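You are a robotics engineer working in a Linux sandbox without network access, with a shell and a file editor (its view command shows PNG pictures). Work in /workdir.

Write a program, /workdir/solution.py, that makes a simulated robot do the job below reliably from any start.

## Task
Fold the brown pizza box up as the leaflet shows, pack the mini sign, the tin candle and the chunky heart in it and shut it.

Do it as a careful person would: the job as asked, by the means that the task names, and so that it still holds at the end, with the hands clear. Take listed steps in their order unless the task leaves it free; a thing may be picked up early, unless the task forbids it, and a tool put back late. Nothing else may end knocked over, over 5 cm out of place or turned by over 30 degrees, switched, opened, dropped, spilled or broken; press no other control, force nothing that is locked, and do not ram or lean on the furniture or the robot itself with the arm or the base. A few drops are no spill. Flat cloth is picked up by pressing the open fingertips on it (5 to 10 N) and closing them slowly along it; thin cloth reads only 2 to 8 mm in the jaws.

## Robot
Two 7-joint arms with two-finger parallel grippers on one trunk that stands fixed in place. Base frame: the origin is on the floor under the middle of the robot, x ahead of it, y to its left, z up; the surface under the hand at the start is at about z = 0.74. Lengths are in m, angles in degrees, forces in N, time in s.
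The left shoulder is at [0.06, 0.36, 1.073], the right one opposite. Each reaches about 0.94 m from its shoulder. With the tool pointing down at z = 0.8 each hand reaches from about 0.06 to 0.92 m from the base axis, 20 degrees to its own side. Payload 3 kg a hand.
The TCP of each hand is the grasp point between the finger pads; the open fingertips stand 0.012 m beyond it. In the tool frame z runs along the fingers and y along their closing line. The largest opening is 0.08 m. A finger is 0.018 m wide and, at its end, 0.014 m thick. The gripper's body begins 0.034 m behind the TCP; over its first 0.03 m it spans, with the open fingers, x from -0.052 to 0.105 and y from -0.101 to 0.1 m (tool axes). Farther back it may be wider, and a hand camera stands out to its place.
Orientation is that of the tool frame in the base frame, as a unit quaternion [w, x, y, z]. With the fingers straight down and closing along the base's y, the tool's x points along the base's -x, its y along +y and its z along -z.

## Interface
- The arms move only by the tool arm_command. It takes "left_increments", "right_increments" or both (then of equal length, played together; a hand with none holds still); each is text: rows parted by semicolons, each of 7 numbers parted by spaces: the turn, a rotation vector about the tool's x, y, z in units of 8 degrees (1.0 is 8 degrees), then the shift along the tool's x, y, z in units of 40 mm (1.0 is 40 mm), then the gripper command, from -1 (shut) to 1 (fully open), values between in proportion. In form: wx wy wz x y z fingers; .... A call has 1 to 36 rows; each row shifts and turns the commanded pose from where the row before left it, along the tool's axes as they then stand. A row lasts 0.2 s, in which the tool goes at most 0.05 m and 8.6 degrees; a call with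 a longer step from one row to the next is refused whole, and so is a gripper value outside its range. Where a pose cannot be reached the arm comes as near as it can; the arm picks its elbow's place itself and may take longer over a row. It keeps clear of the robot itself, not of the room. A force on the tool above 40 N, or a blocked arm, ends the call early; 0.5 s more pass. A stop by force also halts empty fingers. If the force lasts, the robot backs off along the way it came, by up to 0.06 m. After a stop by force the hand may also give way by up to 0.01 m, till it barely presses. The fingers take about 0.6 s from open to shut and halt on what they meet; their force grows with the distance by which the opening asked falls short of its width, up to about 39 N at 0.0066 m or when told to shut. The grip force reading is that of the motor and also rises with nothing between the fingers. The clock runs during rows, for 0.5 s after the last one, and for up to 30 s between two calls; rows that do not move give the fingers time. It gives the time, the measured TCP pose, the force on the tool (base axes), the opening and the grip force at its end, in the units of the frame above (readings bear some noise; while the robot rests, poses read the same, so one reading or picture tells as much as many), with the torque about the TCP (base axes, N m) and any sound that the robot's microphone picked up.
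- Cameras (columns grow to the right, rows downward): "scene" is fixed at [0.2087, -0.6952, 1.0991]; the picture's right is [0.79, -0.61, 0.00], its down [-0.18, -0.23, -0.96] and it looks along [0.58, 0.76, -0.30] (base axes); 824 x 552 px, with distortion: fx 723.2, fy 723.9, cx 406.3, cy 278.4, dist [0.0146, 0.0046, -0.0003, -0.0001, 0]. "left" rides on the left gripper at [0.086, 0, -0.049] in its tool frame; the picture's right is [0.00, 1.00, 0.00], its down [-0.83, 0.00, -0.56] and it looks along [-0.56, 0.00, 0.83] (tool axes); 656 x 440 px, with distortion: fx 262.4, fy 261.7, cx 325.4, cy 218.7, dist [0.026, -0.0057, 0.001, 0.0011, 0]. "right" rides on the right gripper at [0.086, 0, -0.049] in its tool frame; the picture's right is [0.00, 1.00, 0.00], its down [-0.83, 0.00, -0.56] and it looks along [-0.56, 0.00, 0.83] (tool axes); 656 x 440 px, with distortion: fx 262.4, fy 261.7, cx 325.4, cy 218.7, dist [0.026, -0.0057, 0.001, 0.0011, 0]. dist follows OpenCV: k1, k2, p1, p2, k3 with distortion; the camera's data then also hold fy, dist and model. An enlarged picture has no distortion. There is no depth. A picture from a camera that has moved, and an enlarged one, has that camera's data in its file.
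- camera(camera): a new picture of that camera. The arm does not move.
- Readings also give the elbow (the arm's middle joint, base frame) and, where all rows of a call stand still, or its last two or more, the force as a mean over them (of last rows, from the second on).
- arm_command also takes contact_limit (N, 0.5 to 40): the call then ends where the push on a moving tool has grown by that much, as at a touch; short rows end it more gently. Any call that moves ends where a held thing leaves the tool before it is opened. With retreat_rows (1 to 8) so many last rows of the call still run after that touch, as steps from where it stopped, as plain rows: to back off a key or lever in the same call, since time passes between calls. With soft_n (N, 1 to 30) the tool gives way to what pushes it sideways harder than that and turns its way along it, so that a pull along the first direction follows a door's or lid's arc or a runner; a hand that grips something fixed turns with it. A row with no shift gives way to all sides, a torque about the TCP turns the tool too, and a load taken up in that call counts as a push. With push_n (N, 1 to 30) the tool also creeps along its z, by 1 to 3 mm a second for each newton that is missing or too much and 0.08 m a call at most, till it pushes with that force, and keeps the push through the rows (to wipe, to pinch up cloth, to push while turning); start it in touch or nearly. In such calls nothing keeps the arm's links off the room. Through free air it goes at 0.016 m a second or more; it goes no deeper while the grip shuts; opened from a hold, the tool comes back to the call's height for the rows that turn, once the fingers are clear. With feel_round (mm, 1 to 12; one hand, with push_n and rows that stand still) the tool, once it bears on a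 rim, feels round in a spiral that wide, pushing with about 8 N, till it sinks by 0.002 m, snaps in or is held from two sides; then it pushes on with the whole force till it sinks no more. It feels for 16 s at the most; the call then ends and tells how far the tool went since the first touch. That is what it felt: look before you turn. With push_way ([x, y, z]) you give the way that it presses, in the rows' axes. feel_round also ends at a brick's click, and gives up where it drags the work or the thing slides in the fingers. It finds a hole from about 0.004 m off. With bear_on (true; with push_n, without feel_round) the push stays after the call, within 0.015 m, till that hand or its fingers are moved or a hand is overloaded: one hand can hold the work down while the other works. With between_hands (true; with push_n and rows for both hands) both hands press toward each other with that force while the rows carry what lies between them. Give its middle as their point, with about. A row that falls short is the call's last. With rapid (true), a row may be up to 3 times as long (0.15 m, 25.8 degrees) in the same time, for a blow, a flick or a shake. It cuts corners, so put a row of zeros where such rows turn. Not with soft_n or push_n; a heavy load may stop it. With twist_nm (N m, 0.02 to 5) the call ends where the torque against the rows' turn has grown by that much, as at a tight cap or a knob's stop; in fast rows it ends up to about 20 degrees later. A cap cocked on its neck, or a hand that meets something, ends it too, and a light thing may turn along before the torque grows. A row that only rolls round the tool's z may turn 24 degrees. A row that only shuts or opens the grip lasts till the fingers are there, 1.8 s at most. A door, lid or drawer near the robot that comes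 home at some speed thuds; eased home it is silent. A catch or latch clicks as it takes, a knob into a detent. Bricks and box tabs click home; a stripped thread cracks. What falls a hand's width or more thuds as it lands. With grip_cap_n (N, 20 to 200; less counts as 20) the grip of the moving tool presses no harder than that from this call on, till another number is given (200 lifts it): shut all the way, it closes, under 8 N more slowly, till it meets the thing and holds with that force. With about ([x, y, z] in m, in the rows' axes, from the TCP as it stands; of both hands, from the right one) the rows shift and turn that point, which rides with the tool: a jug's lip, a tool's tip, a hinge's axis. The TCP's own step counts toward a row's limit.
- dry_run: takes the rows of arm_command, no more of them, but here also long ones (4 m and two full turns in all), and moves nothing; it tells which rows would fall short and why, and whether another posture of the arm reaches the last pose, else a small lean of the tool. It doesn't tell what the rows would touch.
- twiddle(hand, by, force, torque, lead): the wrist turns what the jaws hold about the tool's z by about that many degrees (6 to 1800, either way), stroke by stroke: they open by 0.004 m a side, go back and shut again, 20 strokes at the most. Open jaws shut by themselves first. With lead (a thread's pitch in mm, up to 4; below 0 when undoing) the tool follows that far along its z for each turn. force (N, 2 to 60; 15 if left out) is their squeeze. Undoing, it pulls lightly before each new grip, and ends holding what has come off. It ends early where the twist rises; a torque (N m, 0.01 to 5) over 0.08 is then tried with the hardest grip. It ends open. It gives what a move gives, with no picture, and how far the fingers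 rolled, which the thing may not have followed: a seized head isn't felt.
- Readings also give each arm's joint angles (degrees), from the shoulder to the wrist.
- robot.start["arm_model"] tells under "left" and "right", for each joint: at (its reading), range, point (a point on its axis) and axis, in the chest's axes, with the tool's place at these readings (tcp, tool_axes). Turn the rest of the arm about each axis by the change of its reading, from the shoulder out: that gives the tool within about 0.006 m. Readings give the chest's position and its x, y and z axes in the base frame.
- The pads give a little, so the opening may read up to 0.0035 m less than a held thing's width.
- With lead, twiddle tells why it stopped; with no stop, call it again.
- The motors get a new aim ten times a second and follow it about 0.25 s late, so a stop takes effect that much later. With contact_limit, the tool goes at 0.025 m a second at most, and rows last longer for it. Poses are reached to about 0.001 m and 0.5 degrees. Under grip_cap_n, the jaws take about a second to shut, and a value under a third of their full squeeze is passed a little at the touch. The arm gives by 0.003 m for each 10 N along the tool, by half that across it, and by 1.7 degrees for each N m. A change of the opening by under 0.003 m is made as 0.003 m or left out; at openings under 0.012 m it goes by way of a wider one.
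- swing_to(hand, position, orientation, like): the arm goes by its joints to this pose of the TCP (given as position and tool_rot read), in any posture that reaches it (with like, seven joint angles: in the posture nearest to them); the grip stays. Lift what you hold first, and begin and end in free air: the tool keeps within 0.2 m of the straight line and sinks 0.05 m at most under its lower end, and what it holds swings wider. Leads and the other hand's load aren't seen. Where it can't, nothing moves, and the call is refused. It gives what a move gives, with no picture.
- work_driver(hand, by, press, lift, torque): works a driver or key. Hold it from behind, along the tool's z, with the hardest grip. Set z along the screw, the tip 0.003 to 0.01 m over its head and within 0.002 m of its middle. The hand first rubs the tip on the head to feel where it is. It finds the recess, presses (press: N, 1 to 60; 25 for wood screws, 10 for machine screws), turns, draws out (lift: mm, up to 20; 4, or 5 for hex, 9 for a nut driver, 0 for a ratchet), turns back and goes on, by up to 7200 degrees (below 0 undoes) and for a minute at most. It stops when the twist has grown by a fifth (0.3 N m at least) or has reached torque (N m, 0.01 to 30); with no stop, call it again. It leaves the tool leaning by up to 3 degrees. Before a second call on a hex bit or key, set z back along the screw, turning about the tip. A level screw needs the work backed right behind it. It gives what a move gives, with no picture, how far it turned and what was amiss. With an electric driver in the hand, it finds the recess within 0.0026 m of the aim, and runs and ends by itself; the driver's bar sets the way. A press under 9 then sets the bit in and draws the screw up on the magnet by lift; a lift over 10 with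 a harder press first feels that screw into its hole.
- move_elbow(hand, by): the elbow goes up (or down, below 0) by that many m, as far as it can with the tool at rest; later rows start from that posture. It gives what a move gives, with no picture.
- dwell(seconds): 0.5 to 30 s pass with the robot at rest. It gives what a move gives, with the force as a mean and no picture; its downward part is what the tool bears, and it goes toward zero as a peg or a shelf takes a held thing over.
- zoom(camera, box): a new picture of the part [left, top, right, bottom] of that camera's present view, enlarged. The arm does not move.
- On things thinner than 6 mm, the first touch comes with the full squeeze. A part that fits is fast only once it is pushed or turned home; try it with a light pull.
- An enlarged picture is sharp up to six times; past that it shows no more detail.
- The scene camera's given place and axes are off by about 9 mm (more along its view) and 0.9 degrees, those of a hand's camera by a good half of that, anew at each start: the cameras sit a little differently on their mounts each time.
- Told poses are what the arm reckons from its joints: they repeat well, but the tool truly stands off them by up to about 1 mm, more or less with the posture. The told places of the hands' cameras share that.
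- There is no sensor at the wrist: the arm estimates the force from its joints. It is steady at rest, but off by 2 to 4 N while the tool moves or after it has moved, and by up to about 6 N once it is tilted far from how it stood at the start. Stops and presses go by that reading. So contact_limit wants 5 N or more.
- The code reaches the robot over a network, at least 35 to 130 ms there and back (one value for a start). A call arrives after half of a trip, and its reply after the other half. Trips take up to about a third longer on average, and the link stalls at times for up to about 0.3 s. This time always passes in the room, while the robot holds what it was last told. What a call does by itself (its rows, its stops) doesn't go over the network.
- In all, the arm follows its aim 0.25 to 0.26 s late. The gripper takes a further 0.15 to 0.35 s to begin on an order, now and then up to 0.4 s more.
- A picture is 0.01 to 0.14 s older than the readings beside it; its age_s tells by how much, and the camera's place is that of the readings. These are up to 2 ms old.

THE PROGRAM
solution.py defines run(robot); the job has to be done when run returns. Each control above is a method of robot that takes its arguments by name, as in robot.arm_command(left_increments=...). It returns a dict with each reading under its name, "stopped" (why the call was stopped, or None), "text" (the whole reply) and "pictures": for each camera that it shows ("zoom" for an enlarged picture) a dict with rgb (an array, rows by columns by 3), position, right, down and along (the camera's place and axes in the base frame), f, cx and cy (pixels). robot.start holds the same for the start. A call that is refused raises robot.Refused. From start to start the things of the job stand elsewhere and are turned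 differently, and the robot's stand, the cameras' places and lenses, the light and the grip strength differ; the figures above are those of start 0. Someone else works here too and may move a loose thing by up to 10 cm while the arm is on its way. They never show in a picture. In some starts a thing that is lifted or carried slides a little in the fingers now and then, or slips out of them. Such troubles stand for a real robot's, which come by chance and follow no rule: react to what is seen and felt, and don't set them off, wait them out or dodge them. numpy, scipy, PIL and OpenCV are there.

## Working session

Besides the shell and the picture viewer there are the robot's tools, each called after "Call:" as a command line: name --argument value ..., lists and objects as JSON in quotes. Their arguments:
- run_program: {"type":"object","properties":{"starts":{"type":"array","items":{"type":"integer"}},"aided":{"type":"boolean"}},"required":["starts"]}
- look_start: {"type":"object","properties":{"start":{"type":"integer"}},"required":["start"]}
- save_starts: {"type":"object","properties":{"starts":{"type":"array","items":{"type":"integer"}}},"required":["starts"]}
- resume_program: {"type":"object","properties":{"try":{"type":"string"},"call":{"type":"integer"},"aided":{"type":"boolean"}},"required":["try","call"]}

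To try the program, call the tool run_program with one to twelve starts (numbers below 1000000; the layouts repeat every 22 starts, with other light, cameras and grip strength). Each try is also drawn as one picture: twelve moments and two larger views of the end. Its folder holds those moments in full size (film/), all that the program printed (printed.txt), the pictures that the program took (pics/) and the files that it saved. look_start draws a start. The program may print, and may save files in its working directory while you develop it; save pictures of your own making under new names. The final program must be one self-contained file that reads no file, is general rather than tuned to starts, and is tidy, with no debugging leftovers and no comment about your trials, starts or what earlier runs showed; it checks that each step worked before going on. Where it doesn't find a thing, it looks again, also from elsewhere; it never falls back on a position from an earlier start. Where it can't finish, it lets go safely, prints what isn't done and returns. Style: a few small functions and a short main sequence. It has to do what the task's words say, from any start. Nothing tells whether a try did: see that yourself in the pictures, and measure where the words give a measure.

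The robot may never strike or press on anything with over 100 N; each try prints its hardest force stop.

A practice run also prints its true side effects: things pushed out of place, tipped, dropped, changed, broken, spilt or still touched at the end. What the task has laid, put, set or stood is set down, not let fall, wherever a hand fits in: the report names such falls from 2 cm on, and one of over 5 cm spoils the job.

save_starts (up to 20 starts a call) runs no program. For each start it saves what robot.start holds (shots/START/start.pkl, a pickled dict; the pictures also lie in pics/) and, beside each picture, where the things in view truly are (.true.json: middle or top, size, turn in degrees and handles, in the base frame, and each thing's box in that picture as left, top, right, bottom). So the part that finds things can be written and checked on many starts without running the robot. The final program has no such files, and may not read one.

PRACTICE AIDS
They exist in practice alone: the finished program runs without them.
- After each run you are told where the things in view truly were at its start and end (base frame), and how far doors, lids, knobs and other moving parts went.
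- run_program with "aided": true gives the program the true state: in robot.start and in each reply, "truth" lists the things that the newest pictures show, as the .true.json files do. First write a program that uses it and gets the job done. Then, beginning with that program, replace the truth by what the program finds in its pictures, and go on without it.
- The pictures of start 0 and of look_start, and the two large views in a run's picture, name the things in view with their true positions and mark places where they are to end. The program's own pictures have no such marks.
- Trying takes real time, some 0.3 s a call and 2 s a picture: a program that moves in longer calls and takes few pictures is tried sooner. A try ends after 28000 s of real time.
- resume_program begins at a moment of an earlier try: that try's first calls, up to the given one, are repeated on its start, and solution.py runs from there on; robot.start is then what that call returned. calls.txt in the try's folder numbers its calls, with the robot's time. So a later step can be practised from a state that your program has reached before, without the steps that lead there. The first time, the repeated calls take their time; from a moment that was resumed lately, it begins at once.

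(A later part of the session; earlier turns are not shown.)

View /workdir/dev/m1.jpg

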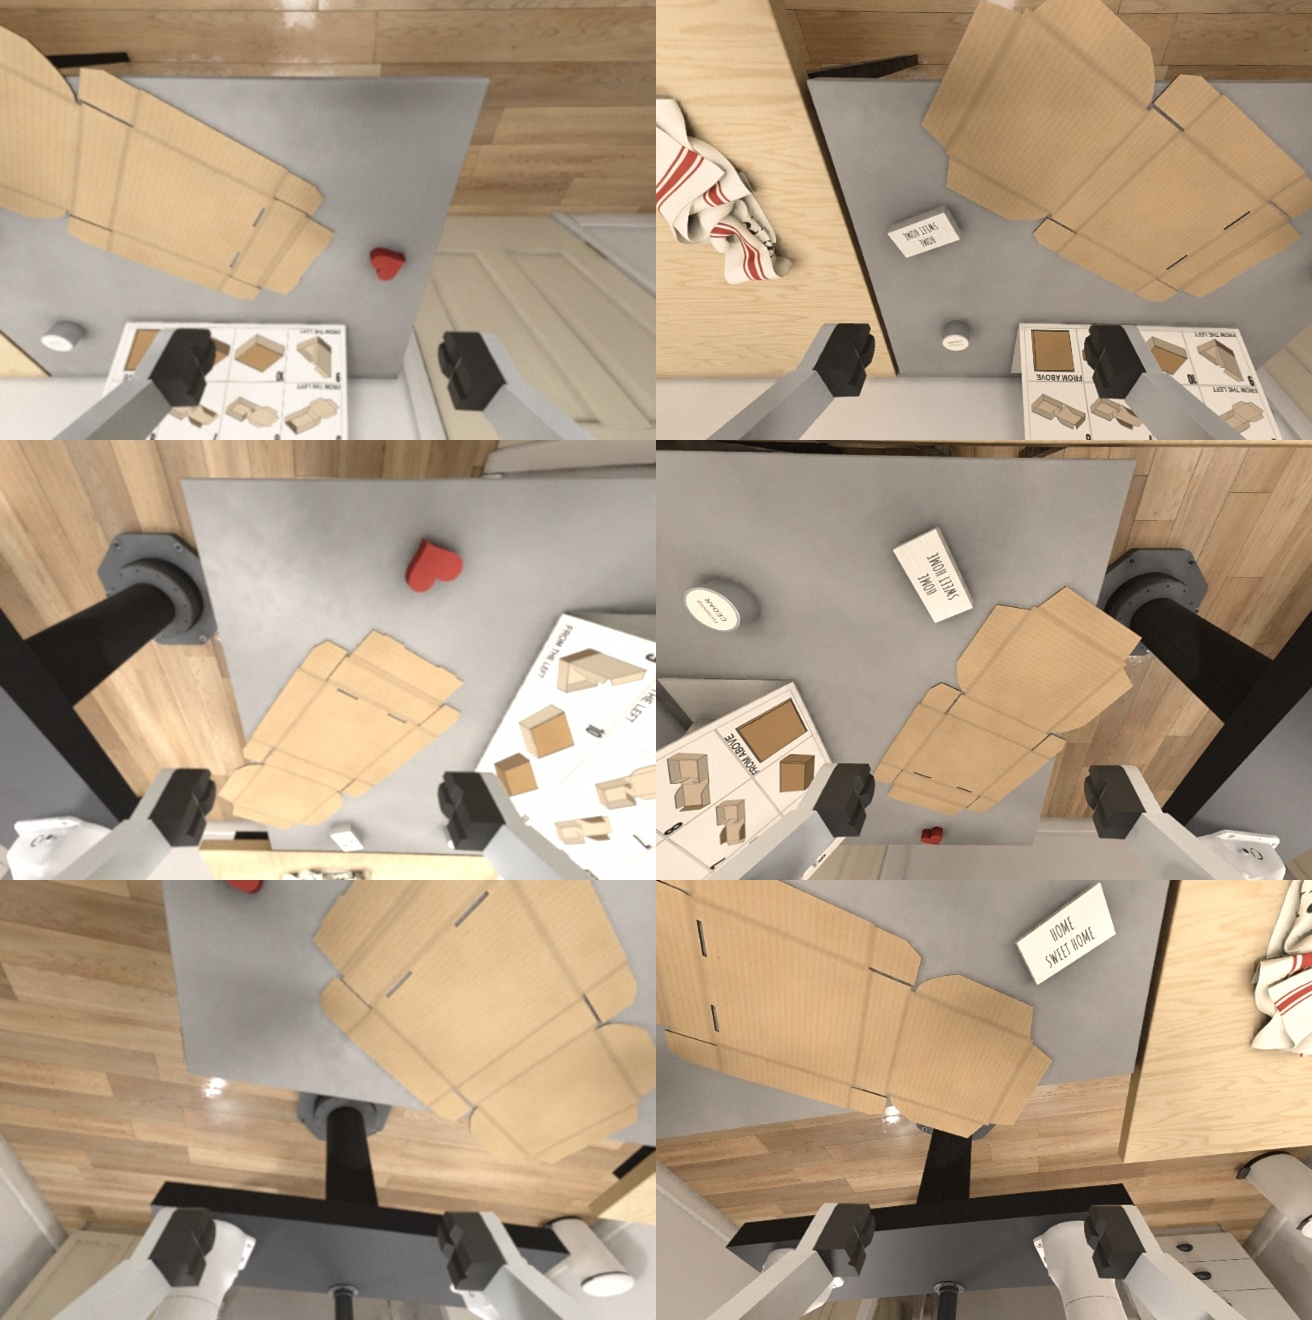

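```bash
cd /workdir; cat dev/lib2.py; cat dev/dbg.py; cat dev/mk
```

```text
import cv2
import numpy as np
from scipy.spatial.transform import Rotation as Rot

TOP = 740.0
DOWN = np.diag([-1.0, 1.0, -1.0])
STILL = (None, None, None)


def vec(*a):
    return np.array(a, float)


def sin(a):
    return np.sin(np.radians(a))


def cos(a):
    return np.cos(np.radians(a))


def turn(x, y, z):
    return Rot.from_rotvec(np.radians([x, y, z])).as_matrix()


def attitude(heading, lean_x=0, lean_y=0):
    """Tool pointing down, its camera toward `heading`, its wrist leaning toward +x and +y."""
    return turn(-lean_y, lean_x, 0) @ turn(0, 0, heading - 180) @ DOWN


class Frame:
    """A level frame on the table."""

    def __init__(self, x, y, yaw):
        self.o, self.yaw, self.R = vec(x, y, TOP), yaw, turn(0, 0, yaw)

    def at(self, x, y, z=0):
        return self.o + self.R @ vec(x, y, z)

    def local(self, p):
        return (p - self.o) @ self.R

    def sub(self, x, y, yaw):
        return Frame(*self.at(x, y)[:2], self.yaw + yaw)

    def tool(self, x, y, z, heading, lean=(0, 0), width=80, point=(0, 0, 12)):
        """The hand's pose that puts `point` of the tool at x, y, z."""
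        R = self.R @ attitude(heading, *lean)
        return self.at(x, y, z) - R @ vec(*point), R, width


class Hand:
    """One arm. It keeps track of the commanded pose, which the rows are relative to."""

    def __init__(self, robot, name):
        self.robot, self.name, self.last = robot, name, robot.start
        self.w = self.width
        self.sync()

    def read(self, key):
        return np.array(self.last[self.name + '_' + key])

    @property
    def width(self):
        return float(self.read('width')) * 1000

    @property
    def force(self):
        return self.read('wrist_force')

    def pose(self):
        return self.read('position') * 1000, Rot.from_quat(self.read('tool_rot')[[1, 2, 3, 0]]).as_matrix()

    def sync(self):
        self.p, self.R = self.pose()
        self.crept = False

    def point(self, x=0, y=0, z=12):
        p, R = self.pose()
        return p + R @ vec(x, y, z)

    def angles(self, R):
        """Heading (within the wrist's range) and lean of an attitude."""
        up = -R[:, 2]
        lean = np.degrees(up[:2] / np.sinc(np.arccos(np.clip(up[2], -1, 1)) / np.pi))
        x = turn(lean[1], -lean[0], 0) @ R[:, 0]
        low = -70 if self.name == 'left' else 70
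        return vec((np.degrees(np.arctan2(x[1], x[0])) - low) % 360 + low, *lean)

    def rows(self, way, step, swing):
        rows = []
        for p, R, w in way:
            p0, a0 = self.p, self.angles(self.R)
            p, a = (p0 if p is None else p), (a0 if R is None else self.angles(R))
            self.w = self.w if w is None else w
            n = max(1, int(np.ceil(max(np.linalg.norm(p - p0) / step, np.linalg.norm(a - a0) / swing) - 1e-6)))
            for t in np.arange(1, n + 1) / n:
                q, S = p0 + t * (p - p0), attitude(*(a0 + t * (a - a0)))
                spin = np.degrees(Rot.from_matrix(self.R.T @ S).as_rotvec())
                rows.append([*spin / 8, *(q - self.p) @ self.R / 40, np.clip(self.w / 40 - 1, -1, 1)])
                self.p, self.R = q, S
        return rows

    def go(self, *way, step=40, swing=7.5, push=None, **options):
        """Move through the poses (position, attitude, opening); False if the arm did not get there."""
        if push is not None:
            self.crept = True
            options.update(push_n=float(np.linalg.norm(push)), push_way=list(push @ self.R / np.linalg.norm(push)))
        rows = self.rows(way, step, swing)
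        for i in range(0, len(rows), 36):
            text = ';'.join(' '.join('%.5f' % v for v in row) for row in rows[i:i + 36])
            self.last = self.robot.arm_command(**{self.name + '_increments': text}, **options)
            if self.last['stopped']:
                if 'contact_limit' not in options: print('   STOP', self.name, self.last['stopped'][:110])
                self.sync()
                return False
        if not self.crept and np.linalg.norm(self.pose()[0] - self.p) > 6 + np.linalg.norm(self.force):
            print('   SHORT', self.name, self.pose()[0] - self.p)
            self.sync()
            return False
        return True

    def swing(self, pose):
        """Go to the pose by the joints, with the elbow up."""
        p, R, _ = pose
        azimuth = np.degrees(np.arctan2(360 - p[1] * self.side(), p[0] - 60))
        like = [azimuth - 8, 25, 8, 115, 0, 45, azimuth + (self.angles(R)[0] - 180) * self.side()]
        self.last = self.robot.swing_to(hand=self.name, position=list(p / 1000), orientation=list(Rot.from_matrix(R).as_quat()[[3, 0, 1, 2]]), like=like)
        self.sync()

    def shift(self, d, w=None, **options):
        return self.go((self.p + d, None, w), **options)

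    def press(self, force, **options):
        return self.go(*[STILL] * 4, push=vec(0, 0, -force), **options)

    def touch(self, depth=9):
        """Sink slowly until the fingers meet something."""
        self.go((self.p - vec(0, 0, depth), None, None), step=0.5, contact_limit=6)
        return bool(self.last['stopped'])

    def leave(self, d, w=None):
        """Go clear of what the hand bears on."""
        self.go((self.p + d, None, w), STILL, step=25)
        self.sync()

    def side(self):
        return 1 if self.name == 'left' else -1

    def enter(self, pose, height=70, aside=60):
        """Come to the pose from above and from the hand's own side."""
        p, R, w = pose
        z = max(p[2] + 15, TOP + height)
        return self.go((vec(*self.p[:2], max(self.p[2], z)), None, None), (vec(p[0], p[1] + aside * self.side(), z), R, w),
                       (vec(*p[:2], z), R, w), pose)

    def retire(self, height=120, aside=150):
        return self.go((vec(*self.p[:2], max(self.p[2], TOP + 70)), None, None), (vec(self.p[0], self.p[1] + aside * self.side(), TOP + height), None, None))


def rect(x0, x1, y0, y1):
    return [(x0, y0), (x1, y0), (x1, y1), (x0, y1)]


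# The blank's panels: parent, a point of the crease, the way outward from it, and the outline when flat.
PANELS = {'base': (None, None, None, rect(-86.6, 86.6, -91.5, 91.5)),
          'FW': ('base', (0, 91.5), (0, 1), rect(-85, 85, 91.5, 139.7)),
          'WT': ('FW', (0, 139.7), (0, 1), rect(-83.5, 83.5, 139.7, 146.4)),
          'IW': ('WT', (0, 146.4), (0, 1), rect(-82, 82, 146.4, 191.5)),
          'BW': ('base', (0, -91.5), (0, -1), rect(-85, 85, -139.7, -91.5)),
          'LID': ('BW', (0, -139.7), (0, -1), rect(-82, 82, -312.5, -139.7)),
          'FLAP': ('LID', (0, -312.5), (0, -1), [(-76, -312.5), (76, -312.5), (65.5, -351.7), (-65.5, -351.7)])}
for n, s in (('f', 1), ('n', -1)):
    PANELS[n + 'S'] = ('base', (86.6 * s, 0), (s, 0), rect(86.6 * s, 134.6 * s, -88.2, 88.2))
    PANELS[n + 'FE'] = (n + 'S', (0, 88.2), (0, 1), rect(90 * s, 133 * s, 88.2, 147))
    PANELS[n + 'BE'] = (n + 'S', (0, -88.2), (0, -1), rect(90 * s, 133 * s, -143, -88.2))
    PANELS[n + 'W'] = ('LID', (82 * s, 0), (s, 0), [(82 * s, -305), (122.3 * s, -290), (122.3 * s, -192), (82 * s, -146)])


def folded(name, angles):
    """Turn and shift that take a panel from the flat blank to its place at these crease angles."""
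    parent, point, out, _ = PANELS[name]
    if parent is None:
        return np.eye(3), np.zeros(3)
    R, o = turn(*(angles.get(name, 0) * vec(out[1], -out[0], 0))), vec(*point, 1.5)
    Rp, tp = folded(parent, angles)
    return Rp @ R, Rp @ (o - R @ o) + tp
np.set_printoptions(precision=1, suppress=True, linewidth=170)
def true_box(truth):
    T = {t['name'][16:]: t for t in truth if t['name'].startswith('brown')}
    A, B = [], []
    def add(a, b): A.append(a); B.append(vec(*b[:2]) * 1000)
    if '' in T: add((0, 0), T['']['centre'])
    for n, a in (('right side', (-86.6, 0)), ('left side', (86.6, 0)), ('front wall', (0, 91.5)), ('back wall', (0, -91.5))):
        if n in T: add(a, T[n]['pivot'])
    if len(A) < 2: return None
    A, B = np.array(A), np.array(B); a, b = A - A.mean(0), B - B.mean(0)
    yaw = np.degrees(np.arctan2((a[:, 0] * b[:, 1] - a[:, 1] * b[:, 0]).sum(), (a * b).sum()))
    return Frame(*(B.mean(0) - turn(0, 0, yaw)[:2, :2] @ A.mean(0)), yaw)
SHORT = {'left side':'fS','right side':'nS','left front ear':'fFE','right front ear':'nFE','left back ear':'fBE','right back ear':'nBE','front wall':'FW','wall top':'WT','inner wall':'IW','back wall':'BW','lid':'LID','left lid wing':'fW','right lid wing':'nW','lid flap':'FLAP'}
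SEEN = {}
def peek(robot, tag, hand=None, cams=('scene',), B=None):
    T = sum((robot.camera(camera=c)['truth'] for c in cams), [])
    A = {SHORT[t['name'][16:]]: t['now'] for t in T if 'now' in t}
    N = true_box(T); b = [t for t in T if t['name'] == 'brown pizza box']
    print(tag, '|', ' '.join('%s=%.0f' % (k, A[k]) for k in SHORT.values() if k in A and abs(A[k] - SEEN.get(k, 0)) > 0.9), '|', N and '%.1f %.1f %.1f' % (*N.o[:2], N.yaw), b and b[0]['tilt'] or '',
          '' if hand is None else '| tip %s F %s w %.1f' % ((B or N).local(hand.point()), hand.force @ (B or N).R, hand.width))
    SEEN.update({k: v for k, v in A.items() if abs(v - SEEN.get(k, 0)) > 0.9})
    return N, {**SEEN, **A}
cat /workdir/dev/lib2.py /workdir/dev/dbg.py /workdir/dev/steps.py - > /workdir/solution.py
```

```bash
cd /workdir; cat dev/steps.py
```

```text
def hold(hand, F, x, y, heading, lean=0, width=80, z=3, force=28):
    pose = F.tool(x, y, z + 3 + 9 * sin(abs(lean)), heading, (lean * cos(heading), lean * sin(heading)), width)
    ok = hand.enter(pose) and hand.touch(); print('  met', F.local(hand.point()), hand.force)
    out = hand.p[:2] - (60, 360 * hand.side())
    back = vec(*out, 0) / np.linalg.norm(out) * -0.11 * (force - 6)
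    ok = ok and hand.go((hand.p + back, None, None), STILL, STILL, STILL, push=vec(0, 0, -force), bear_on=True)
    print('  hold', F.local(hand.point()), hand.force @ F.R)
    return ok

def on_face(r, angle):
    return vec(r * cos(angle) + 1.5 * sin(angle), 1.5 + r * sin(angle) - 1.5 * cos(angle))

class Pusher:
    """The outer finger's pad of a hand, working at a crease. The frame's x points outward from the crease."""
    def __init__(self, hand, crease, v, heading, lean, lean0=3, width0=80):
        self.hand, self.C, self.v, self.lean0, self.width0 = hand, crease, v, lean0, width0
        self.A = attitude(heading, lean * cos(heading), lean * sin(heading))
        self.corner, self.side = 9 * np.sign(lean), np.sign(self.A[0, 1])
    def pose(self, u, z, lean=None, width=None):
        lean, width = lean or self.lean0, width or self.width0
        R = self.C.R @ turn(0, lean, 0) @ self.A
        return self.C.at(u, self.v, z) - R @ vec(self.corner, self.side * width / 2, 12), R, width
    def where(self):
        return self.C.local(self.hand.point(self.corner, self.side * self.hand.width / 2))
    def rep(self, tag):
        peek(self.hand.robot, '  %s pad %s F %s' % (tag, self.where(), self.hand.force @ self.C.R))

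def bite(P, length, N):
    """Set the pad against the panel's edge, its tip on the table, and push. Gives the tip's height."""
    hand = P.hand
    hand.go(P.pose(length + 4, 5))
    hand.touch()
    z = P.where()[2]; print('  met', P.where(), hand.force)
    hand.shift(vec(0, 0, 0.5)); print('  touch %.1f' % z, P.where(), hand.force @ P.C.R)
    hand.go(*[STILL] * 7, push=P.C.R @ vec(-N, 0, 0))
    print('  bite', P.where(), hand.force @ P.C.R)
    return z

def lift_edge(P, length, N=15, rise=21):
    hand, C = P.hand, P.C
    hand.enter(P.pose(length + 4, 5))
    for attempt in range(3):
        z = bite(P, length, N + 2 * attempt)
        (u, _, z1), p = P.where(), hand.p
        a0, a = np.degrees(np.arcsin(np.clip([(z1 - z) / length, rise / length], 0, 1)))
        hand.go(*[(p + C.R @ vec(length * (cos(t) - cos(a0)), 0, length * (sin(t) - sin(a0))), None, None) for t in np.linspace(a0, a, 9)[1:]], push=C.R @ vec(-N - 2 * attempt, 0, 0))
        lost = u + length * (cos(a) - 1) - P.where()[0]
        P.rep('lifted, lost %.1f' % lost)
        hand.leave(C.R @ vec(22 + max(lost, 0), 0, 0))
        if lost < 4:
            return True
        hand.go(P.pose(length + 4, 12))

def fold_up(hand, crease, v, heading, lean, length, top, over=False, lean_top=22, width_top=45, N=15, lean0=3, width0=80):
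    P = Pusher(hand, crease, v, heading, lean, lean0, width0)
    lean0, lap0, squeeze = (20, 12, (3, 0)) if over else (lean0, 4, (0, -N / 3))
    def at(a):
        lean, width = np.interp(a, (40, 135), (lean0, lean_top)), np.interp(a, (45, 100), (width0, width_top))
        lap = np.interp(a, (35, 70), (lap0, 8))
        u, z = on_face(length, a) - lap * vec(sin(lean), cos(lean)) if a < 90 - lean else on_face(length - lap, a)
        p, R, w = P.pose(u - np.interp(a, (35, 90), squeeze), z, lean, width)
        return p + offset, R, w
    offset = 0
    if over:
        hand.enter(P.pose(length + 8, -12, lean0)); hand.go(at(0), step=8)
    else:
        lift_edge(P, length, N)
        bite(P, length, N)
        offset = hand.p - at(4)[0]
    hand.go(*[at(a) for a in np.arange(8, 50, 5)]); P.rep('45')
    hand.go(*[at(a) for a in np.linspace(53, top, 14)], STILL); P.rep('top')
    hand.go(*[at(a) for a in np.linspace(top, 0.55 * top - 6, 7)])
    hand.leave(crease.R @ vec(25, 0, 25))
    hand.retire()

def release(hand):
    hand.leave(vec(0, 0, 70)); hand.retire()

def sides(robot, L, R, B):
    L.retire(150)
    hold(R, B, -30, -30, 235, 20)
    fold_up(L, B.sub(86.6, 0, 0), 70, 90, 15, 48, 160)
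    release(R); B, A = peek(robot, 'far side')
    hold(L, B, 20, 55, 90)
    fold_up(R, B.sub(-86.6, 0, 180), 80, 90, 20, 48, 160, True)
    release(L); B, A = peek(robot, 'near side')
    return B

def together(L, R, ways, step=40, swing=7.5, **options):
    """Both hands through the same number of poses, one row each."""
    rows = [h.rows(w, 1e3, 1e3) for h, w in zip((L, R), ways)]
    for i in range(0, len(rows[0]), 36):
        text = {h.name + '_increments': ';'.join(' '.join('%.5f' % v for v in row) for row in r[i:i + 36]) for h, r in zip((L, R), rows)}
        L.last = R.last = L.robot.arm_command(**text, **options)
        if L.last['stopped']:
            print('   STOP both', L.last['stopped'][:110]); L.sync(); R.sync()
            return False
    return True

def drag(L, R, B, T, force=6, step=5):
    spots = ((L, 0, 30, 180, (-15, 12)), (R, 0, -220, 180, (-15, -12)))
    for hand, x, y, heading, lean in spots:
        hand.enter(B.tool(x, y, 12, heading, lean, width=0))
        hand.press(force)
    n = int(max(np.linalg.norm(B.at(x, y) - T.at(x, y)) for _, x, y, *_ in spots) / step) + 2
    F = [Frame(*(B.o + t * (T.o - B.o))[:2], B.yaw + t * (T.yaw - B.yaw)) for t in np.arange(1, n + 1) / n]
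    together(L, R, [[(hand.p + f.at(x, y) - B.at(x, y), None, None) for f in F] for hand, x, y, *_ in spots], push_n=force)
    print('  drag F', L.force, R.force)
    together(L, R, [[(h.p + vec(0, 0, z), None, None) for z in (15, 40, 40)] for h in (L, R)]); L.sync(); R.sync()

def ear_way(B, A, ear, heading, lean, top=150, reach=44, z=25):
    """Poses in which the shut fingers just touch the ear's outer face, as it swings in."""
    s, e = np.sign(PANELS[ear][3][0][0]), PANELS[ear][2][1]
    T = attitude(heading, *lean)
    corners = np.array([T @ vec(a, b, -c) for a in (9, -9) for b in (14, -14) for c in (0, 25)])
    way = []
    for a in (-45, *np.linspace(-10, top, 17)):
        R, t = folded(ear, {**A, ear: a})
        P, n = R @ vec(111 * s, (88.2 + reach) * e, 0) + t, -R[:, 2]
        tip, level = vec(*P[:2], z), vec(*n[:2], 0)
        tip -= level * ((tip + corners - P) @ n).min() / (level @ n)
        way.append(B.tool(*tip, heading, lean, 0))
    return way

def fold_ear(hand, B, A, ear, heading, lean, top=150):
    way = ear_way(B, A, ear, heading, lean, top)
    hand.enter(way[0], height=90, aside=0)
    hand.go(*way[1:10]); peek(hand.robot, '  mid', hand, B=B)
    hand.go(*way[10:], STILL); peek(hand.robot, '  top', hand, B=B)
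    hand.go(*way[-2:7:-2]); hand.shift(vec(0, 0, 65))

def strip_point(wall, kink, r=191.5):
    """Where a point of the inner wall's outer face is, with the strip raised by `wall` and bent by `kink`."""
    inner = min(14, kink / 2)
    R, t = folded('IW', {'FW': wall, 'WT': kink - inner, 'IW': inner})
    return R @ vec(0, r, 0) + t

def crease_front(L, R, B):
    hold(R, B, 0, -62, 270)
    P = Pusher(L, B.sub(0, 91.5, 90), 0, 90, 0)
    L.enter(P.pose(104, 5))
    for stages in (((4, 8), (7, 22), (9, 33)), ((4, 12), (10, 26), (16, 38), (22, 50), (28, 58))):
        bite(P, 100, 13)
        p = L.p - B.R @ strip_point(0, 4 if len(stages) > 3 else 0)
        L.go(*[(p + B.R @ strip_point(*stage), None, None) for stage in stages], step=4)
        stage = stages[-1]
        L.go((p + B.R @ strip_point(stage[0] * 0.6, stage[1] * 0.6), None, None), step=8); L.leave(B.R @ vec(0, 25, 0))
    P.rep('rest')

def nudge(R, B, s, y=-60):
    def at(x, z): return B.tool(s * (x + 14), y, z, 270, (0, -8), 0)
    R.go(at(112, 75), at(112, 34)); R.go(at(87.5, 34), STILL, step=5)
    peek(R.robot, '  pushed', R, B=B)
    R.go(at(95, 34), step=3); R.go(at(112, 34), at(112, 75))

def roll_front(L, R, B, w=28, lean=18):
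    rep = lambda t: peek(L.robot, '  ' + str(t), L, B=B)
    def at(y, z): return B.tool(0, y, z, 180, (0, lean), w, (0, -w / 2 - 14, 10))
    def curl(wall, kink, lap=13):
        return at(*(strip_point(wall, kink) - lap * vec(0, sin(lean), cos(lean)) if wall + kink < 90 - lean else strip_point(wall, kink, 191.5 - lap))[1:])
    L.shift(vec(0, 0, 40)); L.go(at(195, 70)); L.go(at(190, 27))
    L.go(*[curl(*stage) for stage in ((10, 32), (18, 45), (30, 58), (45, 65), (62, 70), (76, 78), (80, 85))], step=4); rep('over')
    R.leave(vec(0, 0, 75)); rep('free')
    for s in (-1, 1):
        nudge(R, B, s); rep('nudged')
    R.retire()
    def pad(y, z, lean, w): return B.tool(0, y, z, 180, (0, lean), w, (0, w / 2, 12))
    for y, z in ((99, 44), (96, 40), (94, 35), (93, 28), (93, 16)):
        if not L.go(pad(y, z, lean, w), step=3): return rep('stop')
        rep((y, z))
    L.go(pad(93, 16, 0, w), swing=3); rep('upright')
    for width in (20, 13, 0):
        L.go(pad(93, 16, 0, max(width, 9))[:2] + (width,), STILL, STILL, STILL); print(L.last['text'][-200:] if 'click' in L.last['text'] else ''); rep('shut %d' % width)
    L.go((None, None, 30), STILL, STILL); L.shift(vec(0, 0, 60)); rep('end')

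def front_ears(robot, L, R, B, top=150):
    A={'fS':84,'nS':84}
    hold(R,B,0,-175,270)
    for ear in ('fFE','nFE'):
        fold_ear(L,B,A,ear,90,(0,15),top); B,_=peek(robot,ear)
    L.retire(); release(R); return B


TRAY = {'fS': 89, 'nS': 89}
def seat_tabs(L, B):
    hold(L, B, 0, 85.5, 90, z=52); print([l for l in L.last['text'].split('\n') if 'heard' in l])

def back_ears(robot, L, R, B):
    for ear in ('fBE', 'nBE'):
        fold_ear(R, B, TRAY, ear, 270, (-10, -20), 174); peek(robot, ear)
    R.retire(); release(L)

def wings(robot, L, R, B, top=104):
    hold(L, B, -20, -203, 141, 22, 60)
    fold_up(R, B.sub(82, 0, 0), -271, 270, 18, 40.3, top)
    release(L); B, A = peek(robot, 'far wing')
    hold(L, B, 18, -167, 88, 22, 65)
    fold_up(R, B.sub(-82, 0, 180), 270, 90, 10, 40.3, top, True)
    release(L); B, A = peek(robot, 'near wing')
    return flap(robot, L, R, B)

def flap(robot, L, R, B):
    hold(L, B, -15, -178, 88, 22)
    fold_up(R, B.sub(0, -312.5, -90), 15, 270, -18, 39.2, 150, lean_top=26, width_top=36, lean0=7, width0=40)
    release(L); B, A = peek(robot, 'flap')
    return B

class Blade(Pusher):
    """The flank of the shut fingers, the camera outward."""
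    def __init__(self, hand, crease, v):
        self.hand, self.C, self.v = hand, crease, v
    def pose(self, u, z, lean=0, width=0):
        return self.C.tool(u, self.v, z, 0, (lean, 0), 0, (-9, 0, 12))
    def where(self):
        return self.C.local(self.hand.point(-9, 0))

def flap(robot, L, R, B, top=170):
    hold(L, B, 0, -178, 98, 19)
    P = Blade(R, B.sub(0, -312.5, -90), 25); length, N = 39.2, 15
    def at(a):
        lean = np.interp(a, (8, 55), (0, 20))
        lap = np.interp(a, (35, 70), (4, 8))
        u, z = on_face(length, a) - lap * vec(sin(lean), cos(lean)) if a < 90 - lean else on_face(length - lap, a)
        p, R, w = P.pose(u - np.interp(a, (35, 90), (0, -N / 3)), z + np.interp(a, (150, 170), (0, 1)), lean)
        return p + offset, R, w
    offset = 0
    lift_edge(P, length, N)
    bite(P, length, N)
    offset = R.p - at(4)[0]
    R.go(*[at(a) for a in np.arange(8, 50, 5)]); P.rep('45')
    R.go(*[at(a) for a in np.linspace(53, top, 14)], STILL); P.rep('top')
    R.go(*[at(a) for a in np.linspace(top, 100, 5)])
    R.leave(P.C.R @ vec(25, 0, 25)); R.retire()
    release(L); B, A = peek(robot, 'flap')
    return B

def lid_point(wall, kink, r=312.5):
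    R, t = folded('LID', {'BW': wall, 'LID': kink})
    return R @ vec(0, -r, 0) + t

def lid_pose(B, wall, kink, x=0, lap=26, lean=20):
    p = lid_point(wall, kink, 313) - lap * vec(0, -sin(lean), cos(lean)) if wall + kink < 90 - lean else lid_point(wall, kink, 313 - lap)
    return B.tool(x, *p[1:], 270, (0, -lean), 0, (-9, 0, 12))

def take_tray(L, B):
    L.enter(B.tool(0, 88, 25, 180, width=36), 90, 0); L.go((None, None, 0), STILL, STILL, STILL, STILL)

def slide_tray(L, B, T):
    p, R = T.at(*B.local(L.p)), T.R @ B.R.T @ L.R
    L.shift(vec(0, 0, 1)); L.go((p + vec(0, 0, 1), R, None), (p, R, None), STILL, step=8, swing=2)

def heard(hand):
    print([l for l in hand.last['text'].split('\n') if 'heard' in l])

def start_back(robot, L, R, B):
    L.press(10, bear_on=True)
    def at(a, w=None):
        lean = a * 0.47
        p = lid_point(a, 0, 312.5 + min(4, a / 2)) + vec(0, 1.5 * sin(a), 1.5 * cos(a)) + 11 * vec(0, sin(lean), cos(lean))
        return B.tool(0, *p[1:], 180, (0, lean), w)
    R.enter(at(0, 30), 90, 0); R.go((None, None, 0), STILL, STILL, STILL, STILL); peek(robot, '  pinch', R, B=B)
    for lo, hi in ((0, 16), (16, 40), (40, 68)):
        R.go(*[at(a) for a in np.arange(lo, hi, 4) + 4]); peek(robot, '  up %d' % hi, R, B=B)
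    R.go(*[at(a) for a in np.arange(62, 16, -4)]); R.go((None, None, 30), STILL, STILL, STILL)
    R.shift(B.R @ vec(0, -10, 60)); peek(robot, '  rest', cams=('scene', 'right')); L.leave(vec(0, 0, 0), 36); L.leave(vec(0, 0, 70))

def brace(L, B, force):
    L.enter(B.tool(0, 88.5, 59, 90, (0, 30), 0, (-9, 0, 12)), 90); L.touch(); L.press(force, bear_on=True); print(B.local(L.point(-9)), L.force)

def raise_back(robot, L, R, B, rest=15):
    brace(L, B, 24)
    def at(t): return lid_pose(B, min(t - 5, 85), t - min(t - 5, 85), lap=np.interp(t, (20, 150), (26, 50)))
    p, A, w = at(rest)
    R.go((p + B.R @ vec(0, -40, 100), A, w), (p + B.R @ vec(0, -40, 0), A, w), (p, A, w)); peek(robot, '  behind', R, B=B)
    for lo, hi in ((rest + 1, 60), (60, 99), (99, 138)):
        R.go(*[at(a) for a in np.arange(lo, hi, 3) + 3]); peek(robot, '  over %d' % hi, R, B=B)
    R.go(*[at(a) for a in np.arange(132, 44, -6)]); R.shift(B.R @ vec(0, -30, 30)); L.leave(vec(0, 15, 60))

def move_item(hand, p, heading, size, q, to_heading):
    W = Frame(0, 0, 0)
    hand.go((vec(*hand.p[:2], TOP + 230), None, None), W.tool(*p, 230, heading, width=min(80, size + 24)), W.tool(*p, 6, heading, width=min(80, size + 24)))
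    hand.go((None, None, 0), *[STILL] * 4); print('  grip', hand.width)
    hand.go(W.tool(*p, 230, heading, width=0), W.tool(*q, 230, to_heading, width=0), W.tool(*q, 30, to_heading, width=0))
    hand.go(W.tool(*q, 9.5, to_heading, width=0), STILL, step=7); print('  set', hand.force)
    hand.go((None, None, size + 10), STILL, STILL, STILL); hand.shift(vec(0, 0, 200))

def wing_pose(B, s, wall, lid, wing, out=0):
    name, heading, lean = 'fW' if s > 0 else 'nW', 375 if s > 0 else 165, (36 * s, -4)
    R, t = folded(name, {'BW': wall, 'LID': lid, name: wing})
    corner = min([(a, b, 12) for a in (9, -9) for b in (14, -14)], key=lambda c: s * (attitude(heading, *lean) @ vec(*c))[0])
    return B.tool(*(R @ vec(109 * s, -274.7, 0) + t + vec(s * out, 0, 0)), heading, lean, 0, corner)

def tuck_wings(robot, L, R, B, wall, lid):
    def both(stages):
        return together(L, R, [[wing_pose(B, s, *stage) for stage in stages] for s in (-1, 1)])
    for hand, s in ((L, -1), (R, 1)):
        p, A, w = wing_pose(B, s, wall, lid, 40, 40)
        hand.go((vec(*hand.p[:2], TOP + 280), None, None), (p + vec(0, 0, 100), A, w), (p, A, w))
    peek(robot, '  ready', R, B=B)
    both([(wall, lid, 40, out) for out in (25, 12, 4)] + [(wall, lid, a, -3 * (a - 40) / 55) for a in np.linspace(40, 95, 8)]); peek(robot, '  squeezed', R, B=B)
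    def stage(total):
        b = np.interp(total, (wall + lid, 140), (wall, 88))
        return b, total - b, 95, -3
    for lo, hi in ((wall + lid, 105), (105, 135), (135, 159)):
        both([stage(t) for t in np.linspace(lo, hi, 9)[1:]]); peek(robot, '  total %d' % hi, R, B=B)
    both([(88, 71, 95, out) for out in (3, 10, 30, 50)]); peek(robot, '  let go', R, B=B)
    together(L, R, [[(h.p + vec(0, 0, z), None, None) for z in (30, 60, 90)] for h in (L, R)])

def shut(robot, L, R, B):
    def at(t): return lid_pose(B, 88, t - 88, 20, 50)
    def edge(y, z): return B.tool(-30, y, z, 90, (0, 32), 0, (-9, 0, 12))
    R.go(at(140), at(155)); R.go(at(164), STILL, step=5); peek(robot, '  164', R, B=B)
    L.go(edge(130, 150), edge(120, 67)); L.go(edge(76, 67), STILL, step=6); peek(robot, '  pushed', L, B=B)
    R.go(at(171), STILL, step=4); peek(robot, '  171', R, B=B)
    L.go(edge(100, 70), edge(130, 130), step=10); peek(robot, '  L away', L, B=B)
    R.go(at(176), at(182), STILL, step=4); peek(robot, '  182', R, B=B); heard(R)
    R.go((R.p + vec(0, 0, 10), None, None), step=3); peek(robot, '  eased', R, B=B)
    R.go((R.p + vec(0, 0, 90), None, None), step=20); peek(robot, '  eased', R, B=B)
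    robot.dwell(seconds=20); peek(robot, '  later')
```

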